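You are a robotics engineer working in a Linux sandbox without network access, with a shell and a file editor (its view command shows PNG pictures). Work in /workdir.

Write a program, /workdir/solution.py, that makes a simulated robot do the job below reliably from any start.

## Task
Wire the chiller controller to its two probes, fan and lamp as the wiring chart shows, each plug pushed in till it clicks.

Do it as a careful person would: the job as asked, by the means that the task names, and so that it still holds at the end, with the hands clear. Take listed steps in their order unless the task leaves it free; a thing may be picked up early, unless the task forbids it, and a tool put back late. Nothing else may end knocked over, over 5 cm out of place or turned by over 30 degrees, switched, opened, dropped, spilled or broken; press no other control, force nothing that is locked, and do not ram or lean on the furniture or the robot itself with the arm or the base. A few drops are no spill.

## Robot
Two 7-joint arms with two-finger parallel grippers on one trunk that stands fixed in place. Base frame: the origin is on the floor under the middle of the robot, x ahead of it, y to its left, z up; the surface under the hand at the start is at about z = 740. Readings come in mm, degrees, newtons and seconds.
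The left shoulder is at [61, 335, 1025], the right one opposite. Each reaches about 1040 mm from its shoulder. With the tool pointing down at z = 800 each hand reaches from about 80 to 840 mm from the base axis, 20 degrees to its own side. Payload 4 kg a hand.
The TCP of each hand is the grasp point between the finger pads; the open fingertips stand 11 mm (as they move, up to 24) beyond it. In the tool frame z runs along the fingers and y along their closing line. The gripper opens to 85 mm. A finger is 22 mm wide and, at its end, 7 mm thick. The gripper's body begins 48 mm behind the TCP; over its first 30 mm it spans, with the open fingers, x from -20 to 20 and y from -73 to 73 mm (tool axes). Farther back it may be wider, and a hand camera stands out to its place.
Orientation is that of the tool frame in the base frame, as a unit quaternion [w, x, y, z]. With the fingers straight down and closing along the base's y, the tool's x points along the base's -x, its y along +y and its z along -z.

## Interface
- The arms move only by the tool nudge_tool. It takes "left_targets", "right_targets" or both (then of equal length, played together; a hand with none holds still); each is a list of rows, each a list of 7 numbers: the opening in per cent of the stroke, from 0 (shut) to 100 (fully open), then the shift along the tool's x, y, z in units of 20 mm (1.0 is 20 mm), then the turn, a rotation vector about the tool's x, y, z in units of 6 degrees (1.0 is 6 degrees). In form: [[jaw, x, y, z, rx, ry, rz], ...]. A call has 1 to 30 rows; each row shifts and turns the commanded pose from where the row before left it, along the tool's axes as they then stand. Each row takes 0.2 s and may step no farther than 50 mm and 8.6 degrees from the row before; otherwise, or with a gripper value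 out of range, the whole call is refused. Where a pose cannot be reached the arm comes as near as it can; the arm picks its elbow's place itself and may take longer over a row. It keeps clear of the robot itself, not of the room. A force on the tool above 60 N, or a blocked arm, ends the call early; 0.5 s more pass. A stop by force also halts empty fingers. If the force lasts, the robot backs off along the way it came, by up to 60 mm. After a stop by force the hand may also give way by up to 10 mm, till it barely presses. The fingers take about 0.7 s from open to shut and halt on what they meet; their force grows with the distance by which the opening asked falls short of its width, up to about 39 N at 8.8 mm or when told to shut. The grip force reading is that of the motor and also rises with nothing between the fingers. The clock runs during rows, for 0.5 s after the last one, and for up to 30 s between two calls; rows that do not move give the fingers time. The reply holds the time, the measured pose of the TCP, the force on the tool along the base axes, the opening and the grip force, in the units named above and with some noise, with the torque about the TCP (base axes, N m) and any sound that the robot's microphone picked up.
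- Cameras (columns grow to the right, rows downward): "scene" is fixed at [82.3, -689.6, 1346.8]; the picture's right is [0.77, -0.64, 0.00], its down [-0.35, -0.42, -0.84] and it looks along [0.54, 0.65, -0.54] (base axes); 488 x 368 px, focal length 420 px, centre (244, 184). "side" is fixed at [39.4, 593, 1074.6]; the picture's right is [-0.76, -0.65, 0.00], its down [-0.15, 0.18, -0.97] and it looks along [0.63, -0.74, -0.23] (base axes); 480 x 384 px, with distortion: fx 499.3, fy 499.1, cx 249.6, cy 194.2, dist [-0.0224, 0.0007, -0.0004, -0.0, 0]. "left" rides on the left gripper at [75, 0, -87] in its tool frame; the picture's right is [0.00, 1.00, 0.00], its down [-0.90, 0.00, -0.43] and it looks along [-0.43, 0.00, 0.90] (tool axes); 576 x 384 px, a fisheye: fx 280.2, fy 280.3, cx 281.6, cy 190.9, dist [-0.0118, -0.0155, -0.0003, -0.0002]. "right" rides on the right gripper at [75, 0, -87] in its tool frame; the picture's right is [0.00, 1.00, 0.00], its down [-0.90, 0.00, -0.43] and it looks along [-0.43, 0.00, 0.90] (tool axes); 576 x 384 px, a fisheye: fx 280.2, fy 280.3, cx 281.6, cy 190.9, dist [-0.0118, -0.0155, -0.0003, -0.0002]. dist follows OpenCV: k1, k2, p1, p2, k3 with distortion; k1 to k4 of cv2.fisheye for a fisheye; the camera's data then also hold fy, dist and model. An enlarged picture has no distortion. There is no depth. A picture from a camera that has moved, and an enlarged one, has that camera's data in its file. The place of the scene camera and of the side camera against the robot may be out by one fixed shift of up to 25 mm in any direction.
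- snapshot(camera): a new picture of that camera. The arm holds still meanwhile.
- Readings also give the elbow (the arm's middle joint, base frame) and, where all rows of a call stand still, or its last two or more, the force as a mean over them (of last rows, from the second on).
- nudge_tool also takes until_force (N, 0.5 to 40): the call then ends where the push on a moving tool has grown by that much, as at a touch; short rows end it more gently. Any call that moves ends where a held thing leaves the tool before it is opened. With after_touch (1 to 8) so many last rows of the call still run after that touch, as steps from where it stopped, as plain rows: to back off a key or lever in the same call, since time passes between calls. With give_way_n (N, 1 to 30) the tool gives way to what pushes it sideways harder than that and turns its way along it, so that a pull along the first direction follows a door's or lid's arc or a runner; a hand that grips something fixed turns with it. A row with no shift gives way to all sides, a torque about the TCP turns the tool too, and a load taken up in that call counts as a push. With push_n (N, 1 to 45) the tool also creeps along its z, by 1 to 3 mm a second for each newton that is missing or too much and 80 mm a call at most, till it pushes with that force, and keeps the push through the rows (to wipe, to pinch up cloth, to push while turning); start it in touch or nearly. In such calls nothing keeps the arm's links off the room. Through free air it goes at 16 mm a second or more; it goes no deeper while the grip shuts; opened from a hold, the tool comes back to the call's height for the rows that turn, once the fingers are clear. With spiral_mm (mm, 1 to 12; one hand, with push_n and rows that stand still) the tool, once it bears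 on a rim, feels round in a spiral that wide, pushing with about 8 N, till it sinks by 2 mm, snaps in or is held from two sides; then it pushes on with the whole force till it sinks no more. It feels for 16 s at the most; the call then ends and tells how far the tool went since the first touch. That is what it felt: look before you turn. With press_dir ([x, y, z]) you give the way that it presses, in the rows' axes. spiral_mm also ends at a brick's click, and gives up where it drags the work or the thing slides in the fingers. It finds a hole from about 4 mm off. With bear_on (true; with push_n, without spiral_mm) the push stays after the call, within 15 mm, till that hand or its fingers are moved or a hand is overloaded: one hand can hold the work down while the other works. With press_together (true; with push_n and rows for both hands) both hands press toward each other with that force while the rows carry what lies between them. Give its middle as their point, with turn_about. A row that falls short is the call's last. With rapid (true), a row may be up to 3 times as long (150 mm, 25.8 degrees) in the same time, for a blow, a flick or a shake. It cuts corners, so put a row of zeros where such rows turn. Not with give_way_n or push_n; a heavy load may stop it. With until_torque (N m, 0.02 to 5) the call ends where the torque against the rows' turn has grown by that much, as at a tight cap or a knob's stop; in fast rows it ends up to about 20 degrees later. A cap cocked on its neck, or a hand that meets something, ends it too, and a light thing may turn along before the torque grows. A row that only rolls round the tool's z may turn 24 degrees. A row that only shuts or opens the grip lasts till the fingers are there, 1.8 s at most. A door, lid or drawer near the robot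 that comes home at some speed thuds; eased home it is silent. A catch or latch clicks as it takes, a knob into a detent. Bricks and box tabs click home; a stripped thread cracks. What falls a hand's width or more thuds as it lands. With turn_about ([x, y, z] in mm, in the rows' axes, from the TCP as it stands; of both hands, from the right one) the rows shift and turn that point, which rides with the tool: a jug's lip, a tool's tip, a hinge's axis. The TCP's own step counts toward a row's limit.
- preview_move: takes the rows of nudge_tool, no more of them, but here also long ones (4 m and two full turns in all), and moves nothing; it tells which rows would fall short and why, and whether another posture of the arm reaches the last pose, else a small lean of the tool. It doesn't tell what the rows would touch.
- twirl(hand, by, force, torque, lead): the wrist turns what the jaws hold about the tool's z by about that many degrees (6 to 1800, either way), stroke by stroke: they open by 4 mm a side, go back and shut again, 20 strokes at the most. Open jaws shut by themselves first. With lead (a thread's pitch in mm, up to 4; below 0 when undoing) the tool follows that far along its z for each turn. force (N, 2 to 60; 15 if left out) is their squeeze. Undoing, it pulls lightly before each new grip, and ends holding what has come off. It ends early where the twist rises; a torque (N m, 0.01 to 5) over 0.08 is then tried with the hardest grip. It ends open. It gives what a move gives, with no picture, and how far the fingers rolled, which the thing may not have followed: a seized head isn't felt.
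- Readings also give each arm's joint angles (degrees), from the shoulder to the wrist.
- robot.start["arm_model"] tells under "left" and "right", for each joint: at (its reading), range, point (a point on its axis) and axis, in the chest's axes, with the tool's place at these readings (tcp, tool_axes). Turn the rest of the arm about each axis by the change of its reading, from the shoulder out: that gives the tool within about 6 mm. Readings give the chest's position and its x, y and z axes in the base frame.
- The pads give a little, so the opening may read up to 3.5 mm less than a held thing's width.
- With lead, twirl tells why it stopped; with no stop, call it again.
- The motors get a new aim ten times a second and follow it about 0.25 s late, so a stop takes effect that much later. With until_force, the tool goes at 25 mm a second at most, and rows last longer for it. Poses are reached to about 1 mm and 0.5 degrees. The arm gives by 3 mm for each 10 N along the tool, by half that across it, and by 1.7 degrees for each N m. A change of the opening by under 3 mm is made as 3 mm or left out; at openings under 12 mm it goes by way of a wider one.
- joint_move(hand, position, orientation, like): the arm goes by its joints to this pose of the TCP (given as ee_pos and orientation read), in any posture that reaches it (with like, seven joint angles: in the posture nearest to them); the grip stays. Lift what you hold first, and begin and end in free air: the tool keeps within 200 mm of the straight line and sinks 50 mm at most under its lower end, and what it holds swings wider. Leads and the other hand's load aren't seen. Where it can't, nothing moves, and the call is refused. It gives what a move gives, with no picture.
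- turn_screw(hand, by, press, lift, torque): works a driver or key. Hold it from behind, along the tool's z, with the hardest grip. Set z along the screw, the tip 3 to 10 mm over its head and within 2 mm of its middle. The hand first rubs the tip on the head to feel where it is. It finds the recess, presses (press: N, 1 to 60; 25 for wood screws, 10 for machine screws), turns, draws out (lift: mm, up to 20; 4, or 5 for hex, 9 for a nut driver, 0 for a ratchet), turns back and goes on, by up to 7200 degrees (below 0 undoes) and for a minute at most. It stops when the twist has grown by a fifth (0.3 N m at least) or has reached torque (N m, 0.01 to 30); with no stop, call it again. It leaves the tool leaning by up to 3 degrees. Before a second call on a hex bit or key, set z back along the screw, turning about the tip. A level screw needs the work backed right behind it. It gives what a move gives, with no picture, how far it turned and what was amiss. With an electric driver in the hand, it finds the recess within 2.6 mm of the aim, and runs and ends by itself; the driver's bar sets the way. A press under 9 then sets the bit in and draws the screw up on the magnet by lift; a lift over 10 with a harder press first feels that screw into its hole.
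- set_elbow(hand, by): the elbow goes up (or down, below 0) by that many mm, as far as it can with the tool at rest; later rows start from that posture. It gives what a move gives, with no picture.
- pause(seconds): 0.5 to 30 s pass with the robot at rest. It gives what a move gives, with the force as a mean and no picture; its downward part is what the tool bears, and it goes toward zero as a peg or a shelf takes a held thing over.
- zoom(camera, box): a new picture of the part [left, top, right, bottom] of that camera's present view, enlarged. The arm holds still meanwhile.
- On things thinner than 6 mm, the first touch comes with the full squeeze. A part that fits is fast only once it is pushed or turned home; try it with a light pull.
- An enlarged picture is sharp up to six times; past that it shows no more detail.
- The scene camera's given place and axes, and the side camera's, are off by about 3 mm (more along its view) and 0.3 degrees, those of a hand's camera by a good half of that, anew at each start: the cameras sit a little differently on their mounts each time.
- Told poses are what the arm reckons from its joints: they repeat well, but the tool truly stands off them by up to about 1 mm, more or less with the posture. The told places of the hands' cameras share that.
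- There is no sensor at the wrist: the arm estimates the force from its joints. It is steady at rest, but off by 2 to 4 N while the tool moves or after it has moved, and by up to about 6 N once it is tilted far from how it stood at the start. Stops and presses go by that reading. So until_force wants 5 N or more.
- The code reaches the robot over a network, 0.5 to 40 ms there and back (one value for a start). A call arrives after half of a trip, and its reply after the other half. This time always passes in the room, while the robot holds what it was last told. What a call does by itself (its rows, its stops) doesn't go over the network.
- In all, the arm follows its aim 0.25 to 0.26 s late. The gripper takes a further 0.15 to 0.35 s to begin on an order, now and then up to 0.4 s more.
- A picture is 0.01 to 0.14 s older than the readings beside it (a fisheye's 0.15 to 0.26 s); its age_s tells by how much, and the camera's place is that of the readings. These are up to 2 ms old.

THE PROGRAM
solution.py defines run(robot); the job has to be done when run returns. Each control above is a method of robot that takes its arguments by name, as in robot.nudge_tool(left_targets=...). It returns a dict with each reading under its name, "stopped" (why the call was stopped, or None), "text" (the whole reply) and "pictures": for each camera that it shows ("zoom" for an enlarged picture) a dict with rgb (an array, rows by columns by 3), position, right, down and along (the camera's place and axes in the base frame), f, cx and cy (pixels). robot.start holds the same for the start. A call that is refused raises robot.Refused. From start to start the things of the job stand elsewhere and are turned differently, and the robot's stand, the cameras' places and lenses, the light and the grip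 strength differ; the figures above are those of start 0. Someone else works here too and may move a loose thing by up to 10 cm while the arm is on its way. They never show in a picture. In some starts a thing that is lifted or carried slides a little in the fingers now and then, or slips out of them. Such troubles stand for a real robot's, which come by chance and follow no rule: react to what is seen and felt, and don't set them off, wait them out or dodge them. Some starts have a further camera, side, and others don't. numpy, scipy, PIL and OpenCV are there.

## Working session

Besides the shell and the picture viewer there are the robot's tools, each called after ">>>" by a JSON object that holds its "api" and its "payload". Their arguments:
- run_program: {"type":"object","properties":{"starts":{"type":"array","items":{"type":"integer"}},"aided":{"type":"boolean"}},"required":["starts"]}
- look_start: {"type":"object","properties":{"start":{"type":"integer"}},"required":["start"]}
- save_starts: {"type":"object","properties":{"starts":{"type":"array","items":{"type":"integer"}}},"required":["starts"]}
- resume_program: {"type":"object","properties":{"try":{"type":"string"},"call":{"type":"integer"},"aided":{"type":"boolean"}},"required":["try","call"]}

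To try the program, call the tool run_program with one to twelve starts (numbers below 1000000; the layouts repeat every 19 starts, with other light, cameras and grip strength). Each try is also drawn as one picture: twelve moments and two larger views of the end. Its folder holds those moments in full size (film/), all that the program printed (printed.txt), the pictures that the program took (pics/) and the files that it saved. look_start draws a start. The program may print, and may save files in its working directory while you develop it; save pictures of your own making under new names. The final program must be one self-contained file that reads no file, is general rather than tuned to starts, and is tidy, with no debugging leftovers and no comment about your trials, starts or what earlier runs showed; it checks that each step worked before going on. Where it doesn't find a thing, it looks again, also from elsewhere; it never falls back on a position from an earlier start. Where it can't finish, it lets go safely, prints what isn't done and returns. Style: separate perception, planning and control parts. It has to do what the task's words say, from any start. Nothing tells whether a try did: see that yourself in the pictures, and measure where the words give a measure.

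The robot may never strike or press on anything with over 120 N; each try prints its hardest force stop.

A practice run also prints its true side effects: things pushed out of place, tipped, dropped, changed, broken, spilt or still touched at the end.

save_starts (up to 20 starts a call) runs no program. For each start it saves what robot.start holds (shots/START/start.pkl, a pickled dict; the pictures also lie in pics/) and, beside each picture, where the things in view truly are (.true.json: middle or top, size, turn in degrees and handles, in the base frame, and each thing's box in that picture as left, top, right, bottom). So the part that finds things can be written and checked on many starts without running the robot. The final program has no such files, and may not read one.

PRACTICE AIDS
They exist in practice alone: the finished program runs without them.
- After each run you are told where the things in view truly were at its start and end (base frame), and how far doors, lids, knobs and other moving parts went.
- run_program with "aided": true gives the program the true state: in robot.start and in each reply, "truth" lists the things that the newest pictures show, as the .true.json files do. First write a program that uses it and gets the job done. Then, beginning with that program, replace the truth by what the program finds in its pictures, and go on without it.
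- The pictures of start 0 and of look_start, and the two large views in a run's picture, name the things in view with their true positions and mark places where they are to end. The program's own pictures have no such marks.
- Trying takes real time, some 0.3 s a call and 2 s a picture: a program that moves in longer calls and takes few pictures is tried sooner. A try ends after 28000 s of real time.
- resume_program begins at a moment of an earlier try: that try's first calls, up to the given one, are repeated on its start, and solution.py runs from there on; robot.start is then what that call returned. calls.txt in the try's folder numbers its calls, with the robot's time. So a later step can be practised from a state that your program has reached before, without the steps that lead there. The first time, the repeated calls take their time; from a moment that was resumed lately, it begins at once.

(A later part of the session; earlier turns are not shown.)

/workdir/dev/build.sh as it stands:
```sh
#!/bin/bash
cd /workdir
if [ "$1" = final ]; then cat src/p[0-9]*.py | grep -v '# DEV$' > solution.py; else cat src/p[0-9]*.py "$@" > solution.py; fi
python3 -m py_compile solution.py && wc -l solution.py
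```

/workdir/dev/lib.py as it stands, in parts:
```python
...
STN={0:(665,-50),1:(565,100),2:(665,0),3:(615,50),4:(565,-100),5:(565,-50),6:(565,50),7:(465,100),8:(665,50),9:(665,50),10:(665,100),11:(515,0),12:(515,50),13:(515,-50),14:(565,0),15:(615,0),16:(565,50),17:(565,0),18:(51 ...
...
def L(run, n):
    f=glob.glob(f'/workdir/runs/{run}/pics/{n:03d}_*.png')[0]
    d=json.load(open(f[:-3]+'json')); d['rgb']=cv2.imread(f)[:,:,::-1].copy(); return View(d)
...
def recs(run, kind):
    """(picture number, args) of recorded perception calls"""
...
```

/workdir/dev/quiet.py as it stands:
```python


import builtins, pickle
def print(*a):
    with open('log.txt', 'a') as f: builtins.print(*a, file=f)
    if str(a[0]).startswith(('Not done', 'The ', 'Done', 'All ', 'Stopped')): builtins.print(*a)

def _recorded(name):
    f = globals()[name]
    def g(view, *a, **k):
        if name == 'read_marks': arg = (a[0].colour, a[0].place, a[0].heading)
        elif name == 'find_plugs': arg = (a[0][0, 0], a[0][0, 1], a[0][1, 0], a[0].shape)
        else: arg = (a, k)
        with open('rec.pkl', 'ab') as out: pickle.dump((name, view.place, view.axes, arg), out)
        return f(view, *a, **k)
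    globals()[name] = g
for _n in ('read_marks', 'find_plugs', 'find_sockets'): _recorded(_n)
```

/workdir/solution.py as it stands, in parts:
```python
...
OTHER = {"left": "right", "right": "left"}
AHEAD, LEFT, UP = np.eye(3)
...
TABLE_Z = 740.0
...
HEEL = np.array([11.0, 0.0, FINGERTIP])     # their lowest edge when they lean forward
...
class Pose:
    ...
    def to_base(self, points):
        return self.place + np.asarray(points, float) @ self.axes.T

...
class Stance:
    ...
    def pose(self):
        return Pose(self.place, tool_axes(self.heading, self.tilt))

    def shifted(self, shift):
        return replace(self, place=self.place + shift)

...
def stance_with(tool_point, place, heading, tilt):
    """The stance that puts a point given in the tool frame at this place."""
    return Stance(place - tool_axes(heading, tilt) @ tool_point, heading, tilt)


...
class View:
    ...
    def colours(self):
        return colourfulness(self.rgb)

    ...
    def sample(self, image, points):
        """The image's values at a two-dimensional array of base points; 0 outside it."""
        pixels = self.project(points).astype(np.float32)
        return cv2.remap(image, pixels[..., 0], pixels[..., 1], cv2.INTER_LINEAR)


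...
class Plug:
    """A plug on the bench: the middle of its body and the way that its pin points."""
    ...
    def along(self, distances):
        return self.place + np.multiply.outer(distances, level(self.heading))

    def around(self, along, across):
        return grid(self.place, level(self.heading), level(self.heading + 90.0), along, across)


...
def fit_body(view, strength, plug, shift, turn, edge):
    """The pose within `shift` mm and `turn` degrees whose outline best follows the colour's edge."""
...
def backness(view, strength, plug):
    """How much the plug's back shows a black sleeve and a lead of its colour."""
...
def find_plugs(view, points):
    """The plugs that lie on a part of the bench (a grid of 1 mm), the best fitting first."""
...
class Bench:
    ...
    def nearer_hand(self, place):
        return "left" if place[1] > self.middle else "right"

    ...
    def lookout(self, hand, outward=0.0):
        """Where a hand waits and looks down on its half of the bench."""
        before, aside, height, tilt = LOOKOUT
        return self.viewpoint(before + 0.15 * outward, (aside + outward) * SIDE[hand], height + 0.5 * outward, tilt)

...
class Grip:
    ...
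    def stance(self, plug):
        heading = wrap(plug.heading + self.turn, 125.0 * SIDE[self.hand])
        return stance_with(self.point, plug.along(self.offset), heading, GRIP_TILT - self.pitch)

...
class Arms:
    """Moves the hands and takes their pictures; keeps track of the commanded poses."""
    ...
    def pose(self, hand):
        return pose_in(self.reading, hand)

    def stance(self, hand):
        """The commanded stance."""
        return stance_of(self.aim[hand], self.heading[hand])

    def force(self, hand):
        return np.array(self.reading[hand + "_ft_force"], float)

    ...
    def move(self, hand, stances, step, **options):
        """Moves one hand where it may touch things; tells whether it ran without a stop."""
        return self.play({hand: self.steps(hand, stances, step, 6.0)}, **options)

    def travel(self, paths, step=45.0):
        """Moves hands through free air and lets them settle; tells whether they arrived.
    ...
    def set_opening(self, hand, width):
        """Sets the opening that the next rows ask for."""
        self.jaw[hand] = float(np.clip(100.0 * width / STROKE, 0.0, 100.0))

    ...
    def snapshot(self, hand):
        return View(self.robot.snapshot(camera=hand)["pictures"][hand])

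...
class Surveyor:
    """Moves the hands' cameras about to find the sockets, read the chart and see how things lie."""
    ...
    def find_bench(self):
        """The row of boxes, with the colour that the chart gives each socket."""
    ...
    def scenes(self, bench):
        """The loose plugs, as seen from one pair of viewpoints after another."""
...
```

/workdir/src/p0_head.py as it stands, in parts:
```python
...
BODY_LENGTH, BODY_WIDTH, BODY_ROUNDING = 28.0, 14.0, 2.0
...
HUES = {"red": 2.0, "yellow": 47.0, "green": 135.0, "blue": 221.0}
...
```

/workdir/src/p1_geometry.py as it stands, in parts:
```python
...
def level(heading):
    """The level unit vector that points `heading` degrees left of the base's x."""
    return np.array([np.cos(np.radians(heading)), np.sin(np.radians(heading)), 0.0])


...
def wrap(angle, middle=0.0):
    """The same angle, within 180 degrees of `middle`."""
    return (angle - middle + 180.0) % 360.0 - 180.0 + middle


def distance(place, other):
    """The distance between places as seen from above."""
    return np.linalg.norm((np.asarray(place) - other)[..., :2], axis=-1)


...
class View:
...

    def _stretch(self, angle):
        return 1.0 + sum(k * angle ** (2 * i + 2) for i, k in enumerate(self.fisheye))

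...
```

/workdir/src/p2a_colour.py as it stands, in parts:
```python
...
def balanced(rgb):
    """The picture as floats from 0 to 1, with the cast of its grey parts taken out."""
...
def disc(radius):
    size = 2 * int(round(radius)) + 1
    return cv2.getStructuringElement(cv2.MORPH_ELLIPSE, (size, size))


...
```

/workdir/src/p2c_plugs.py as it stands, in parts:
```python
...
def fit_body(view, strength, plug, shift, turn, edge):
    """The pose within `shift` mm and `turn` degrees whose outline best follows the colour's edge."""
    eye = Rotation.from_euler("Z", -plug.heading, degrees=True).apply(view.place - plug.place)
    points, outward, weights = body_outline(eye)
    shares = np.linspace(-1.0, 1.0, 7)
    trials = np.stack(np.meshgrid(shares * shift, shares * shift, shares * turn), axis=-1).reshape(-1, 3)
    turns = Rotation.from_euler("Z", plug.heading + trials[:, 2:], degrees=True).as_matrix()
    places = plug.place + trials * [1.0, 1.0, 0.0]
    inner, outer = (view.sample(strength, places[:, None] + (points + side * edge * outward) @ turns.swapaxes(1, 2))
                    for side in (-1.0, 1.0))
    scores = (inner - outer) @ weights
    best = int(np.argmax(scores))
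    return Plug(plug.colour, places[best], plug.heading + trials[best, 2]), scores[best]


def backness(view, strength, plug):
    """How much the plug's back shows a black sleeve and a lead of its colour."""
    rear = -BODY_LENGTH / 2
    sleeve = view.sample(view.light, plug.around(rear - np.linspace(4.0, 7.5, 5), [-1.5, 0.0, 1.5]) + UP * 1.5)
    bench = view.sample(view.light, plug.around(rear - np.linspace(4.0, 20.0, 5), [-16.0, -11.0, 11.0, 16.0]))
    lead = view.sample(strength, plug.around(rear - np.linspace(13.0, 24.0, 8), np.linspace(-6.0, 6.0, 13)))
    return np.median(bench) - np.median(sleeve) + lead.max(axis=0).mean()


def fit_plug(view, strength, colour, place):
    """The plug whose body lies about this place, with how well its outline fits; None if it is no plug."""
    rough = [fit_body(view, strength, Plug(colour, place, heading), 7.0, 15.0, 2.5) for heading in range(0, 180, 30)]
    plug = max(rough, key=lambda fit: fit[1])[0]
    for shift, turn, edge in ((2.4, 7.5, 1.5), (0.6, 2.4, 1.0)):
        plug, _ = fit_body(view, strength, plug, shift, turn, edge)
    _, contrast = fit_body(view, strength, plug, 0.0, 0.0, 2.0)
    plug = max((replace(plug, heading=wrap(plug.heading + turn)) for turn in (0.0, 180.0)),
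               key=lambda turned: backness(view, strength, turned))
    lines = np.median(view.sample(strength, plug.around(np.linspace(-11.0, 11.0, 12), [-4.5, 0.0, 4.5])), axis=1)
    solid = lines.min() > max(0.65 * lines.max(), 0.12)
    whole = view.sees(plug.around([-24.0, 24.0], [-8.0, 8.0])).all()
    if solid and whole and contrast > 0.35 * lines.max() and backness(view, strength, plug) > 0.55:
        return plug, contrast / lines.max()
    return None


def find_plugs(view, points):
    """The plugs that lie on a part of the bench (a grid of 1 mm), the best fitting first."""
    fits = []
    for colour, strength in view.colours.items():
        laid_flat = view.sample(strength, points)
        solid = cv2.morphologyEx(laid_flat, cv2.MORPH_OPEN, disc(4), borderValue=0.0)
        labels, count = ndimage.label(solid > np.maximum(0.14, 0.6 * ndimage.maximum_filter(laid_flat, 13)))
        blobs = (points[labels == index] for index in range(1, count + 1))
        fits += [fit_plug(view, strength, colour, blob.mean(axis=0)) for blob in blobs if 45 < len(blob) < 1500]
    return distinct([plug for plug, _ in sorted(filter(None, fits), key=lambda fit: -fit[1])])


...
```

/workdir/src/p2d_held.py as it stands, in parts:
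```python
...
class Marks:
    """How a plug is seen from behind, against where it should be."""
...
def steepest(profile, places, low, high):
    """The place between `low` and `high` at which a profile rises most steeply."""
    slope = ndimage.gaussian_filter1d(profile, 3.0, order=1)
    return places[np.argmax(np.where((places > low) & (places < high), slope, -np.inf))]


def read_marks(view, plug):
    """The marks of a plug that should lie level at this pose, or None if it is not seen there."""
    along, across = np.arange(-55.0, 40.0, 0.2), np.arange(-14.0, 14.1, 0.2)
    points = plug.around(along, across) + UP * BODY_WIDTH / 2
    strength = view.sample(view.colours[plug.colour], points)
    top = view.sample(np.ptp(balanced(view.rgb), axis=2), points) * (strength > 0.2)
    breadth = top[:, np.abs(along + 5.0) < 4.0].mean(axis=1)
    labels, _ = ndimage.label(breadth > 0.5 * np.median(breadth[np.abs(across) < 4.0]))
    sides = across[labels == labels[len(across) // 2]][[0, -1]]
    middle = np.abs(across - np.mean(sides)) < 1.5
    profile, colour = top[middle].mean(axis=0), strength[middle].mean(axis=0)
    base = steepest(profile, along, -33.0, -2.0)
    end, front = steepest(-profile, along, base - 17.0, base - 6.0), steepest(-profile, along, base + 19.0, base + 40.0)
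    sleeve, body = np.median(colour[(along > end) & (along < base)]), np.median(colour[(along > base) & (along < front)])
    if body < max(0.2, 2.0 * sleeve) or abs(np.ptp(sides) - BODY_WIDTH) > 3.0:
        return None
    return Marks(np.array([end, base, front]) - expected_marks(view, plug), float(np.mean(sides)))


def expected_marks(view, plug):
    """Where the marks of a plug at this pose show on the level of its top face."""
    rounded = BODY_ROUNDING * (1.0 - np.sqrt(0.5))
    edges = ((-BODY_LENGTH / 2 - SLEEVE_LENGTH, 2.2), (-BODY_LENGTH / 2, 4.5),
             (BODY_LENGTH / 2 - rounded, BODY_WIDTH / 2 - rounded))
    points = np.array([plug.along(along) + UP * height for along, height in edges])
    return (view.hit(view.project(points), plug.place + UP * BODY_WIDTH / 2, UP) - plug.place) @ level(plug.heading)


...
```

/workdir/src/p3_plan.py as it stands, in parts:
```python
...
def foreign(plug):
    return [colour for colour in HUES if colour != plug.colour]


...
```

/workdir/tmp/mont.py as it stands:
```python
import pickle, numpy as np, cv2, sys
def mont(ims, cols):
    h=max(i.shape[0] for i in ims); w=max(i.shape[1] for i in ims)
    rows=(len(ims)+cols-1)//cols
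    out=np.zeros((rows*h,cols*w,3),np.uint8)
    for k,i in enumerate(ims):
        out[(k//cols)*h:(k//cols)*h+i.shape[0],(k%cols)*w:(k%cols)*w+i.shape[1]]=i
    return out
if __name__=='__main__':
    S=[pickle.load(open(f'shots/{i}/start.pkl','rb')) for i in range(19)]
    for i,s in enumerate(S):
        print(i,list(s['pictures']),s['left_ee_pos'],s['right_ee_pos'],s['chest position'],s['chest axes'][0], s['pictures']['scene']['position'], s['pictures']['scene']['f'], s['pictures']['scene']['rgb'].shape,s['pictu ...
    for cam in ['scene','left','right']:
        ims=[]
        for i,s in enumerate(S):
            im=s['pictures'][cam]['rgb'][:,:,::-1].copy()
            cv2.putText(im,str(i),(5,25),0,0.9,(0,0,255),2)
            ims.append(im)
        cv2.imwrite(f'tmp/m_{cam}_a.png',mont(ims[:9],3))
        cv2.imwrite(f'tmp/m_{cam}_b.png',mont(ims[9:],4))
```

View /workdir/tmp/v.png

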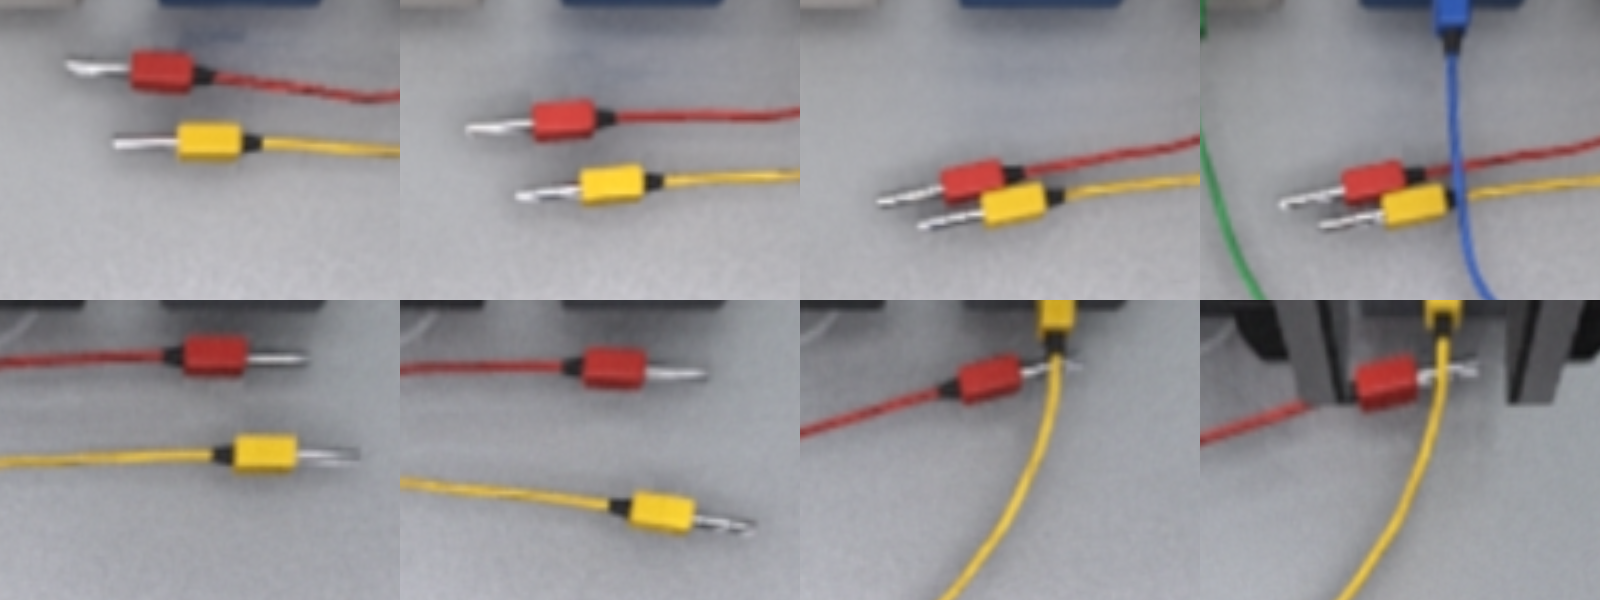

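```bash
cd /workdir && cat > dev/exp_rake.py <<'E'

def run(robot):
    arms = Arms(robot); surveyor = Surveyor(arms); bench = surveyor.find_bench()
    scene = next(surveyor.scenes(bench))
    plugs = [p for p in scene.plugs if p.colour in ('yellow', 'blue')]
    variants = [(8,-12,3),(8,-6,3),(8,-12,0),(8,-6,0),(8,0,3),(4,-12,3),(8,-16,3),(8,-12,6)]
    for i,(tilt,off,pre) in enumerate(variants):
        plug = plugs[i%len(plugs)]; hand = bench.nearer_hand(plug.place)
        def look(plug):
            arms.travel({hand:[stance_with(HEEL, plug.place+[-10,0,50], 0.0, 14.0)], OTHER[hand]:[bench.lookout(OTHER[hand],60)]})
            c=[p for p in find_plugs(arms.snapshot(hand), plug.around(np.arange(-45.,45.),np.arange(-60.,60.))) if p.colour==plug.colour]
            return c[0] if c else plug
        arms.set_opening(hand, 13.0)
        arms.travel({hand:[stance_with(HEEL, plug.place+[-10,0,180], 0.0, 14.0)]})
        plug = look(plug)
        down = stance_with(HEEL, plug.along(-3.0)+[off,0,0], 0.0, tilt)
        arms.travel({hand:[down.shifted(UP*16)]},step=15.0)
        arms.move(hand,[down],3.0,until_force=6.0)
        s=arms.stance(hand); z=arms.pose(hand).to_base(HEEL)[2]-TABLE_Z
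        if pre:
            s=s.shifted(-UP*pre); arms.move(hand,[s],3.0); F=arms.force(hand)
            arms.move(hand,[s.shifted(-AHEAD*45)],4.0)
        else:
            F=0; arms.move(hand,[s,s,s.shifted(-AHEAD*45)],3.0,push_n=10.0)
        F2=arms.force(hand)
        arms.move(hand,[arms.stance(hand).shifted(UP*20)],6.0)
        new=look(plug); plugs[i%len(plugs)]=new
        builtins.print('tilt',tilt,'off',off,'pre',pre,'z',round(z,1),F,F2,'moved',(new.place-plug.place).round(1)[:2],round(new.heading-plug.heading))
        arms.travel({hand:[stance_with(HEEL, plug.place+[-10,0,180], 0.0, 14.0)]})
E
cp solution.py tmp/solution_014.py; dev/build.sh dev/quiet.py dev/exp_rake.py
cat > tmp/t4.py <<'E'
exec(open('dev/lib.py').read())
run='014_start13'
for n in (69,200):
    v=L(run,n); st=v.colours['red']
    rough = [fit_body(v, st, Plug('red', np.array([438.,162,747]), h), 7.0, 15.0, 2.5) for h in range(0, 180, 30)]
    plug = max(rough, key=lambda f: f[1])[0]
    for shift, turn, edge in ((2.4, 7.5, 1.5), (0.6, 2.4, 1.0)): plug, _ = fit_body(v, st, plug, shift, turn, edge)
    print(plug, fit_body(v, st, plug, 0.0, 0.0, 2.0)[1], backness(v,st,plug))
    for z in (0,4,7): print(np.median(v.sample(st, plug.around(np.linspace(-11.0, 11.0, 12), [-4.5, 0.0, 4.5])+UP*z), axis=1))
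E
python3 tmp/t4.py
```

```text
1361 solution.py
Plug(colour='red', place=array([434.73, 161.4 , 747.  ]), heading=np.float64(114.1)) 0.37849878567252326 0.25576034
[0.54 0.64 0.61]
[0.42 0.64 0.62]
[0.3  0.63 0.63]
Plug(colour='red', place=array([433.73, 161.6 , 747.  ]), heading=np.float64(114.9)) 0.3933102066955765 0.20779337
[0.58 0.64 0.61]
[0.47 0.64 0.62]
[0.36 0.63 0.62]
```

>>> {"api": "run_program", "payload": {"starts": [14]}}

```text
start 14: the program ran to its end; ended at 119 s after 101 calls; force stops 0; side effects: none; picture: runs/015_start14/film.png
truly, at the start (base frame, mm): green lead middle [353.0, -57.0, 743.0]; green plug middle [354.0, 200.0, 747.0], turned -96.0 degrees; green plug middle [353.0, -314.0, 747.0], turned -97.0 degrees; blue lead middle [399.0, 64.0, 743.0]; blue plug middle [392.0, 321.0, 747.0], turned -105.0 degrees; blue plug middle [404.0, -193.0, 747.0], turned -83.0 degrees; red lead middle [530.0, -79.0, 743.0]; red plug middle [532.0, 178.0, 747.0], turned -95.0 degrees; red plug middle [526.0, -336.0, 747.0], turned -85.0 degrees; yellow lead middle [465.0, -44.0, 743.0]; yellow plug middle [470.0, 213.0, 747.0], turned -94.0 degrees; yellow plug middle [459.0, -301.0, 747.0], turned -88.0 degrees; wiring chart middle [803.0, 137.0, 873.0], turned -83.0 degrees
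truly, at the end (base frame, mm): green lead middle [348.0, -58.0, 743.0]; green plug middle [354.0, 200.0, 747.0], turned -111.0 degrees; green plug middle [353.0, -314.0, 747.0], turned -149.0 degrees; blue lead middle [378.0, 62.0, 743.0]; blue plug middle [378.0, 318.0, 747.0], turned -117.0 degrees; blue plug middle [351.0, -193.0, 747.0], turned -135.0 degrees; red lead middle [530.0, -79.0, 743.0]; red plug middle [532.0, 178.0, 747.0], turned -95.0 degrees; red plug middle [526.0, -336.0, 747.0], turned -85.0 degrees; yellow lead middle [451.0, -43.0, 743.0]; yellow plug middle [430.0, 213.0, 747.0], turned -90.0 degrees; yellow plug middle [445.0, -300.0, 747.0], turned -85.0 degrees; valve ball middle [518.0, -520.0, 766.0], turned 90.0 degrees; valve ball middle [568.0, -520.0, 766.0], turned 90.0 degrees; valve body middle [443.0, -559.0, 768.0], turned -90.0 degrees; pump plunger middle [553.0, -595.0, 785.0], turned 90.0 degrees
tilt 8 off -12 pre 3 z 13.2 [-2.4  1.2  6.1] [-1.2  1.  -0.8] moved [-10.2   0.4] 3
tilt 8 off -6 pre 3 z 13.8 [-3.  -0.1  8.7] [-1.4  1.   1.2] moved [-8.5 -0.4] -4
tilt 8 off -12 pre 0 z 13.3 0 [3.1 0.  8.1] moved [-6.8  0.3] -5
tilt 8 off -6 pre 0 z 13.4 0 [-2.1  2.3 -0.5] moved [-8.3 -0.5] 3
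tilt 8 off 0 pre 3 z 13.4 [-1.2 -0.4  6.3] [1.3 1.3 8.2] moved [-30.9  -1.3] 4
tilt 4 off -12 pre 3 z 13.7 [-2.  -0.1  7.8] [ 3.  -0.6  9.2] moved [-42.7  -0.1] -1
tilt 8 off -16 pre 3 z 13.0 [-1.6 -0.6  7.5] [-0.2 -0.5 -0.1] moved [-5.2 -0.2] -2
tilt 8 off -12 pre 6 z 13.3 [-2.7  1.1 18.7] [-2.3 -0.7  0.5] moved [-5.  -0.5] 1
```

```bash
cd /workdir && python3 - <<'E'
s=open('dev/exp_rake.py').read()
s=s.replace("[(8,-12,3),(8,-6,3),(8,-12,0),(8,-6,0),(8,0,3),(4,-12,3),(8,-16,3),(8,-12,6)]","[(0,-11,3,180),(0,-17,3,180),(0,-22,3,180),(-2,-17,3,180),(0,-11,2,120),(0,-11,5,0),(-2,-22,3,180),(0,-11,3,90)]")
s=s.replace("(tilt,off,pre) in","(tilt,off,pre,way) in").replace("set_opening(hand, 13.0)","set_opening(hand, 0.0)").replace("s.shifted(-AHEAD*45)],4.0","s.shifted(level(way)*40)],6.0").replace("plug.along(-3.0)","plug.along(-1.0)").replace("'pre',pre","'pre',pre,way")
open('dev/exp_rake.py','w').write(s)
E
dev/build.sh dev/quiet.py dev/exp_rake.py
```

```text
1361 solution.py
```

>>> {"api": "run_program", "payload": {"starts": [5,33]}}

```text
start 5: the program ran to its end; ended at 112 s after 101 calls; force stops 1, the hardest at 60 N; side effects: none; picture: runs/016_start5/film.png
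truly, at the start (base frame, mm): green lead middle [358.0, -107.0, 743.0]; green plug middle [339.0, 150.0, 747.0], turned -88.0 degrees; green plug middle [364.0, -363.0, 747.0], turned -86.0 degrees; blue lead middle [377.0, -10.0, 743.0]; blue plug middle [363.0, 247.0, 747.0], turned 86.0 degrees; blue plug middle [389.0, -267.0, 747.0], turned 91.0 degrees; red lead middle [466.0, -173.0, 743.0]; red plug middle [411.0, 78.0, 747.0], turned -84.0 degrees; red plug middle [519.0, -424.0, 747.0], turned -98.0 degrees; yellow lead middle [478.0, -50.0, 744.0]; yellow plug middle [473.0, 207.0, 747.0], turned -148.0 degrees; yellow plug middle [471.0, -307.0, 747.0], turned -94.0 degrees; wiring chart middle [751.0, -50.0, 873.0], turned -89.0 degrees; valve ball middle [518.0, -570.0, 766.0], turned 90.0 degrees; valve ball middle [568.0, -570.0, 766.0], turned 90.0 degrees
truly, at the end (base frame, mm): green lead middle [356.0, -107.0, 743.0]; green plug middle [339.0, 150.0, 747.0], turned -91.0 degrees; green plug middle [364.0, -363.0, 747.0], turned -99.0 degrees; blue lead middle [369.0, 14.0, 743.0]; blue plug middle [354.0, 271.0, 747.0], turned 100.0 degrees; blue plug middle [374.0, -243.0, 747.0], turned 52.0 degrees; red lead middle [469.0, -172.0, 743.0]; red plug middle [411.0, 78.0, 747.0], turned -16.0 degrees; red plug middle [519.0, -424.0, 747.0], turned 46.0 degrees; yellow lead middle [460.0, -29.0, 744.0]; yellow plug middle [434.0, 227.0, 747.0], turned -73.0 degrees; yellow plug middle [476.0, -286.0, 747.0], turned -90.0 degrees; valve ball middle [518.0, -570.0, 766.0], turned 90.0 degrees; valve ball middle [568.0, -570.0, 766.0], turned 90.0 degrees; valve body middle [443.0, -609.0, 768.0], turned -90.0 degrees; pump plunger middle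 [553.0, -645.0, 785.0], turned 90.0 degrees
tilt 0 off -11 pre 3 180 z 13.1 [-1.7 -0.3  5.8] [4.9 0.7 8.4] moved [-25.1  -1. ] 6
tilt 0 off -17 pre 3 180 z 13.5 [-1.  -0.8  6.2] [ 0.8  0.6 -0.6] moved [-10.    0.9] -6
tilt 0 off -22 pre 3 180 z 13.2 [-1.3 -0.9  9.1] [ 0.2  0.3 -0.6] moved [-13.    0.2] -6
tilt -2 off -17 pre 3 180 z 13.8 [-2.   1.  10.4] [0.3 0.5 1.1] moved [-9.9 -0.9] 2
tilt 0 off -11 pre 2 120 z 13.1 [-0.7  0.9  4.5] [ 2.4 -3.9  4.7] moved [-12.   22.5] -1
tilt 0 off -11 pre 5 0 z 13.4 [-3.1 -1.3 12. ] [ 0.4  0.4 -0.8] moved [12.9 -0.4] 1
tilt -2 off -22 pre 3 180 z 13.9 [-0.7 -0.6  8.6] [ 0.1 -0.8 -0.8] moved [-3.3  0.2] 3
tilt 0 off -11 pre 3 90 z 13.0 [-0.7  0.7  8.5] [-0.7 -2.8  7.3] moved [ 1.1 24.1] -1

start 33: the program ran to its end; ended at 110 s after 101 calls; force stops 0; side effects: none; picture: runs/016_start33/film.png
truly, at the start (base frame, mm): green lead middle [353.0, -57.0, 743.0]; green plug middle [354.0, 199.0, 747.0], turned -97.0 degrees; green plug middle [353.0, -314.0, 747.0], turned -97.0 degrees; blue lead middle [399.0, 63.0, 743.0]; blue plug middle [392.0, 320.0, 747.0], turned -105.0 degrees; blue plug middle [404.0, -193.0, 747.0], turned -83.0 degrees; red lead middle [530.0, -79.0, 743.0]; red plug middle [532.0, 178.0, 747.0], turned -95.0 degrees; red plug middle [526.0, -336.0, 747.0], turned -85.0 degrees; yellow lead middle [465.0, -44.0, 743.0]; yellow plug middle [470.0, 213.0, 747.0], turned -95.0 degrees; yellow plug middle [458.0, -301.0, 747.0], turned -88.0 degrees
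truly, at the end (base frame, mm): green lead middle [353.0, -57.0, 743.0]; green plug middle [354.0, 199.0, 747.0], turned -97.0 degrees; green plug middle [353.0, -314.0, 747.0], turned -97.0 degrees; blue lead middle [394.0, 87.0, 743.0]; blue plug middle [374.0, 343.0, 747.0], turned -114.0 degrees; blue plug middle [409.0, -170.0, 747.0], turned -79.0 degrees; red lead middle [530.0, -79.0, 743.0]; red plug middle [532.0, 178.0, 747.0], turned -95.0 degrees; red plug middle [526.0, -336.0, 747.0], turned -85.0 degrees; yellow lead middle [448.0, -23.0, 743.0]; yellow plug middle [431.0, 234.0, 747.0], turned -86.0 degrees; yellow plug middle [452.0, -280.0, 747.0], turned -83.0 degrees; valve ball middle [518.0, -520.0, 766.0], turned 90.0 degrees; valve ball middle [568.0, -520.0, 766.0], turned 90.0 degrees; valve body middle [443.0, -559.0, 768.0], turned -90.0 degrees; pump plunger middle [553.0, -595.0, 785.0], turned 90.0 degrees
tilt 0 off -11 pre 3 180 z 13.3 [-2.   0.   6.5] [ 3.4 -1.3  7.4] moved [-25.8  -0.9] 4
tilt 0 off -17 pre 3 180 z 13.3 [-1.4  1.6  8.7] [ 1.3 -0.1  1.3] moved [-19.7  -0. ] -8
tilt 0 off -22 pre 3 180 z 13.4 [-0.8 -1.2  7.3] [ 2.1  0.2 -0.2] moved [-2.1 -0.4] -4
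tilt -2 off -17 pre 3 180 z 13.8 [-1.2  1.4 10.5] [-0.4  0.7  1. ] moved [-19.1  -1.5] 7
tilt 0 off -11 pre 2 120 z 13.4 [1.  1.2 6.4] [ 1.7 -3.9  5.6] moved [-12.5  22. ] -2
tilt 0 off -11 pre 5 0 z 13.5 [-1.4 -1.6 14.2] [-4.1  0.9 13. ] moved [26.1 -1. ] 7
tilt -2 off -22 pre 3 180 z 13.9 [ 0.3 -0.3  9.1] [ 0.8 -0.3 -0.1] moved [-3.4  1. ] -4
tilt 0 off -11 pre 3 90 z 13.2 [-0.8 -0.6  9.6] [-1.7 -2.8 10.6] moved [ 1.1 23.1] -4
```

```bash
cd /workdir
cat > dev/ed.py <<'E'
import os; os.chdir('/workdir')
def sub(f, old, new):
    f='src/'+f; s=open(f).read(); assert s.count(old)==1, (f, s.count(old), old); open(f,'w').write(s.replace(old,new))
def between(f, a, b, new):
    f='src/'+f; s=open(f).read(); i=s.index(a); j=s.index(b,i+1) if b else len(s); open(f,'w').write(s[:i]+new+s[j:])
E
cp -r src tmp/src_014; python3 - <<'E'
exec(open('/workdir/dev/ed.py').read())
# ---- perception
sub('p1_geometry.py','''    def _stretch(self''','''    def foreign(self, colour):
        """An image that is 1 where a lead of another colour is seen."""
        return np.any([self.colours[other] > 0.25 for other in HUES if other != colour], axis=0).astype(np.float32)

    def _stretch(self''')
sub('p2c_plugs.py','''    scores = (inner - outer) @ weights''','''    scores = np.nan_to_num(inner - outer) @ weights''')
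sub('p2c_plugs.py','''    return np.median(bench) - np.median(sleeve) + lead.max(axis=0).mean()''','''    return np.median(bench) - np.median(sleeve) + np.nan_to_num(lead).max(axis=0).mean()''')
sub('p2c_plugs.py','''    lines = np.median(view.sample(strength, plug.around(np.linspace(-11.0, 11.0, 12), [-4.5, 0.0, 4.5])), axis=1)
    solid = lines.min()''','''    lines = view.sample(strength, plug.around(np.linspace(-11.0, 11.0, 12), [-4.5, 0.0, 4.5]))
    lines = np.array([np.nanmedian(line) for line in lines if np.isfinite(line).sum() > 3])
    if len(lines) < 2:
        return None
    solid = lines.min()''')
sub('p2c_plugs.py','''        fits += [fit_plug(view, strength, colour, blob.mean(axis=0)) for blob in blobs if 45 < len(blob) < 1500]''',
'''        uncovered = np.where(cv2.dilate(view.foreign(colour), disc(1)) > 0.0, np.nan, strength).astype(np.float32)
        fits += [fit_plug(view, uncovered, colour, blob.mean(axis=0)) for blob in blobs if 45 < len(blob) < 1500]''')
sub('p2c_plugs.py','''    """The plug whose body lies about this place, with how well its outline fits; None if it is no plug."""''',
'''    """The plug whose body lies about this place, with how well its outline fits; None if it is no plug.

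    `strength` is the image of its colour, NaN where another lead is in the way.
    """''')
between('p2d_held.py','def read_marks','def expected_marks','''def mirror_line(image, places):
    """The place of the row about which an image is most nearly its own mirror image."""
    slope = ndimage.gaussian_filter1d(image, 2.0, axis=0, order=1)
    match = -sum(np.convolve(column, column) for column in slope.T)
    middles = np.linspace(places[0], places[-1], len(match))
    return float(middles[np.argmax(np.where(np.abs(middles) < 5.0, match, -np.inf))])


def read_marks(view, plug):
    """The marks of a plug that should lie level at this pose, or None if it is not seen there."""
    along, across = np.arange(-55.0, 40.0, 0.2), np.arange(-14.0, 14.1, 0.2)
    points = plug.around(along, across) + UP * BODY_WIDTH / 2
    strength = view.sample(view.colours[plug.colour], points)
    aside = mirror_line(strength[:, (along > -32.0) & (along < 8.0)], across)
    middle = np.abs(across - aside) < 1.5
    profile = (view.sample(np.ptp(balanced(view.rgb), axis=2), points) * (strength > 0.2))[middle].mean(axis=0)
    base = steepest(profile, along, -33.0, -2.0)
    end = steepest(-profile, along, base - 17.0, base - 6.0)
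    front = steepest(-profile, along, base + 19.0, base + 40.0)
    sleeve, body = (np.median(strength[middle][:, (along > low) & (along < high)])
                    for low, high in ((end, base), (base, front)))
    if body < max(0.2, 2.0 * sleeve):
        return None
    return Marks(np.array([end, base, front]) - expected_marks(view, plug), aside)


def is_covered(view, plug):
    """Whether another lead is seen lying on a plug's body."""
    top = plug.around(np.arange(-12.0, 12.0), np.arange(-5.0, 5.5, 0.5)) + UP * BODY_WIDTH / 2
    return view.sample(view.foreign(plug.colour), top).mean() > 0.12


''')
E
cat > tmp/t5.py <<'E'
exec(open('dev/lib.py').read())
import re
old={}
for f in sorted(glob.glob('tmp/src_014/p[0-2]*.py')): exec(open(f).read(),old)
for k in (7,11,12,13,14,17):
    run=f'014_start{k}'; log=open(f'runs/{run}/log.txt').read()
    out={'left':[], 'right':[]}
    hands=[]; h=None
    for l in log.splitlines():
        if '== ' in l: h=l.split()[5]
        if ' marks ' in l: hands.append(h)
        if ' inspect ' in l: hands.append(None)
    for (n,plug),h in zip(recs(run,'read_marks'),hands):
        if h is None: continue
        v=L(run,n); m=read_marks(v,plug); o=old['read_marks'](v,plug)
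        out[h].append(f"{m and round(m.aside,1)}{'C' if is_covered(v,plug) else ''}/{o and round(o.aside,1)}")
    for h in out: print(k,h,*out[h])
E
python3 tmp/t5.py
```

```text
7 left -0.9/-1.0 -0.6/-0.5 -0.6/-0.6 -0.8/-0.7 -1.0/-0.6 -0.4/-0.3
7 right 1.5/2.0 0.9/1.0 1.2/1.6 1.1/1.2 1.0/1.4 1.3/1.7 -1.0C/None 1.1/1.5 1.2/1.3
11 left 1.1/1.1 0.6/0.8 0.6/0.2 0.8/1.1 0.6/None 0.7/None 1.0/None 0.7/0.4 1.0/1.3 0.9/1.1 0.8/0.9
11 right -0.7/-0.4 -1.2/-1.4 -1.1/-0.6 -1.0/-1.0 -0.7/-0.3 -1.0/-1.0
12 left 1.1/None 1.0/None 1.3/None 0.8/None 1.1/None 1.4/1.2 1.0/1.3 1.2/None 0.9/None 1.4/None 1.3/1.1 1.4/1.8
12 right 0.6/1.0 0.9/1.1 0.9/1.4 0.9/1.2
13 left 1.1/1.0 1.1/1.4 1.0/0.9 1.1/1.4 1.4/1.4 1.4/1.5 0.6/0.8 1.6/0.5
13 right -0.6/-0.2 -0.0/0.1 -0.6/-0.1 -0.1/0.1 -0.9/-0.4 -0.2/-0.2
14 left -1.8/-2.0 -1.6/-1.7 -2.0/-2.5 -1.3/-1.4 -2.3/-2.6 -1.4/-1.5 -2.0/-2.5 -1.3/-1.3
14 right -1.2/-0.7 -0.3/-0.3 -1.0/-0.7 -0.3/-0.3 -1.3/-0.9 -0.2/-0.2 -1.0/-0.8 -0.4/-0.5
17 left -0.0/None 0.1/-0.4 -0.6/-0.5 -0.4/-0.8 -0.5/-0.0 -0.0/-0.6 -0.3/-0.1 -0.1/-0.7 -0.3/-0.2
17 right 2.0/2.5 1.0/1.1 1.3/1.9 1.0/1.2 1.2/0.7 1.0/1.2 1.5/2.0 0.7/0.8
```

```bash
cd /workdir && cat > tmp/t6.py <<'E'
exec(open('dev/lib.py').read())
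from multiprocessing import Pool
old={}
for f in sorted(glob.glob('tmp/src_014/p[0-2]*.py')): exec(open(f).read(),old)
def job(k):
    run=f'014_start{k}'; out=[]; tot=0; dev=[]
    for n,g in recs(run,'find_plugs')[:70]:
        v=L(run,n); a=find_plugs(v,g); b=old['find_plugs'](v,g); tot+=len(b)
        fmt=lambda p:f"{p.colour[0]}({STN[k][0]-p.place[0]:.0f},{p.place[1]-STN[k][1]:.0f},{p.heading:.0f})"
        same=lambda p,q:p.colour==q.colour and distance(p.place,q.place)<3 and abs(wrap(p.heading-q.heading))<6
        new=[fmt(p) for p in a if not any(same(p,q) for q in b)]; lost=[fmt(p) for p in b if not any(same(p,q) for q in a)]
        if new or lost: out.append(f'{n}:+{"".join(new)}-{"".join(lost)}')
    return f'{k} total {tot} '+' '.join(out)
with Pool(4) as p: print('\n'.join(p.map(job,(7,11,12,13,14,17))))
E
nproc; time python3 tmp/t6.py
```

```text
2
7 total 203 136:+b(154,-197,-72)- 168:+b(154,-197,-73)- 186:+b(154,-197,-75)- 205:+b(153,-200,-58)- 224:+b(155,-196,-78)- 247:+b(155,-196,-77)- 277:+b(155,-196,-77)- 306:+b(155,-196,-77)- 335:+b(155,-196,-78)- 354:+b(155,-196,-78)-b(158,-197,-71) 371:+b(156,-198,-69)- 390:+b(155,-197,-73)- 420:+b(156,-197,-76)- 440:+b(155,-196,-72)- 470:+b(155,-197,-70)- 499:+b(169,-170,-91)-b(170,-170,-83)
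11 total 221 185:+g(216,88,101)-g(218,87,91) 200:+g(217,88,99)-g(218,88,90) 216:+g(217,88,100)-g(218,88,91) 250:+g(217,88,99)-g(218,88,90)
12 total 211 141:+r(114,143,88)-r(113,143,75) 161:+r(115,143,87)-r(114,144,78)
13 total 132 69:+r(82,213,102)- 83:+r(82,212,101)- 113:+r(83,211,102)- 144:+r(82,212,102)- 172:+r(82,211,102)- 200:+r(83,211,103)-y(92,193,104) 204:+r(81,214,99)- 274:+r(90,218,107)-r(88,212,107)
14 total 99 
17 total 123 
real	1m19.518s
user	2m14.919s
sys	0m9.682s
```

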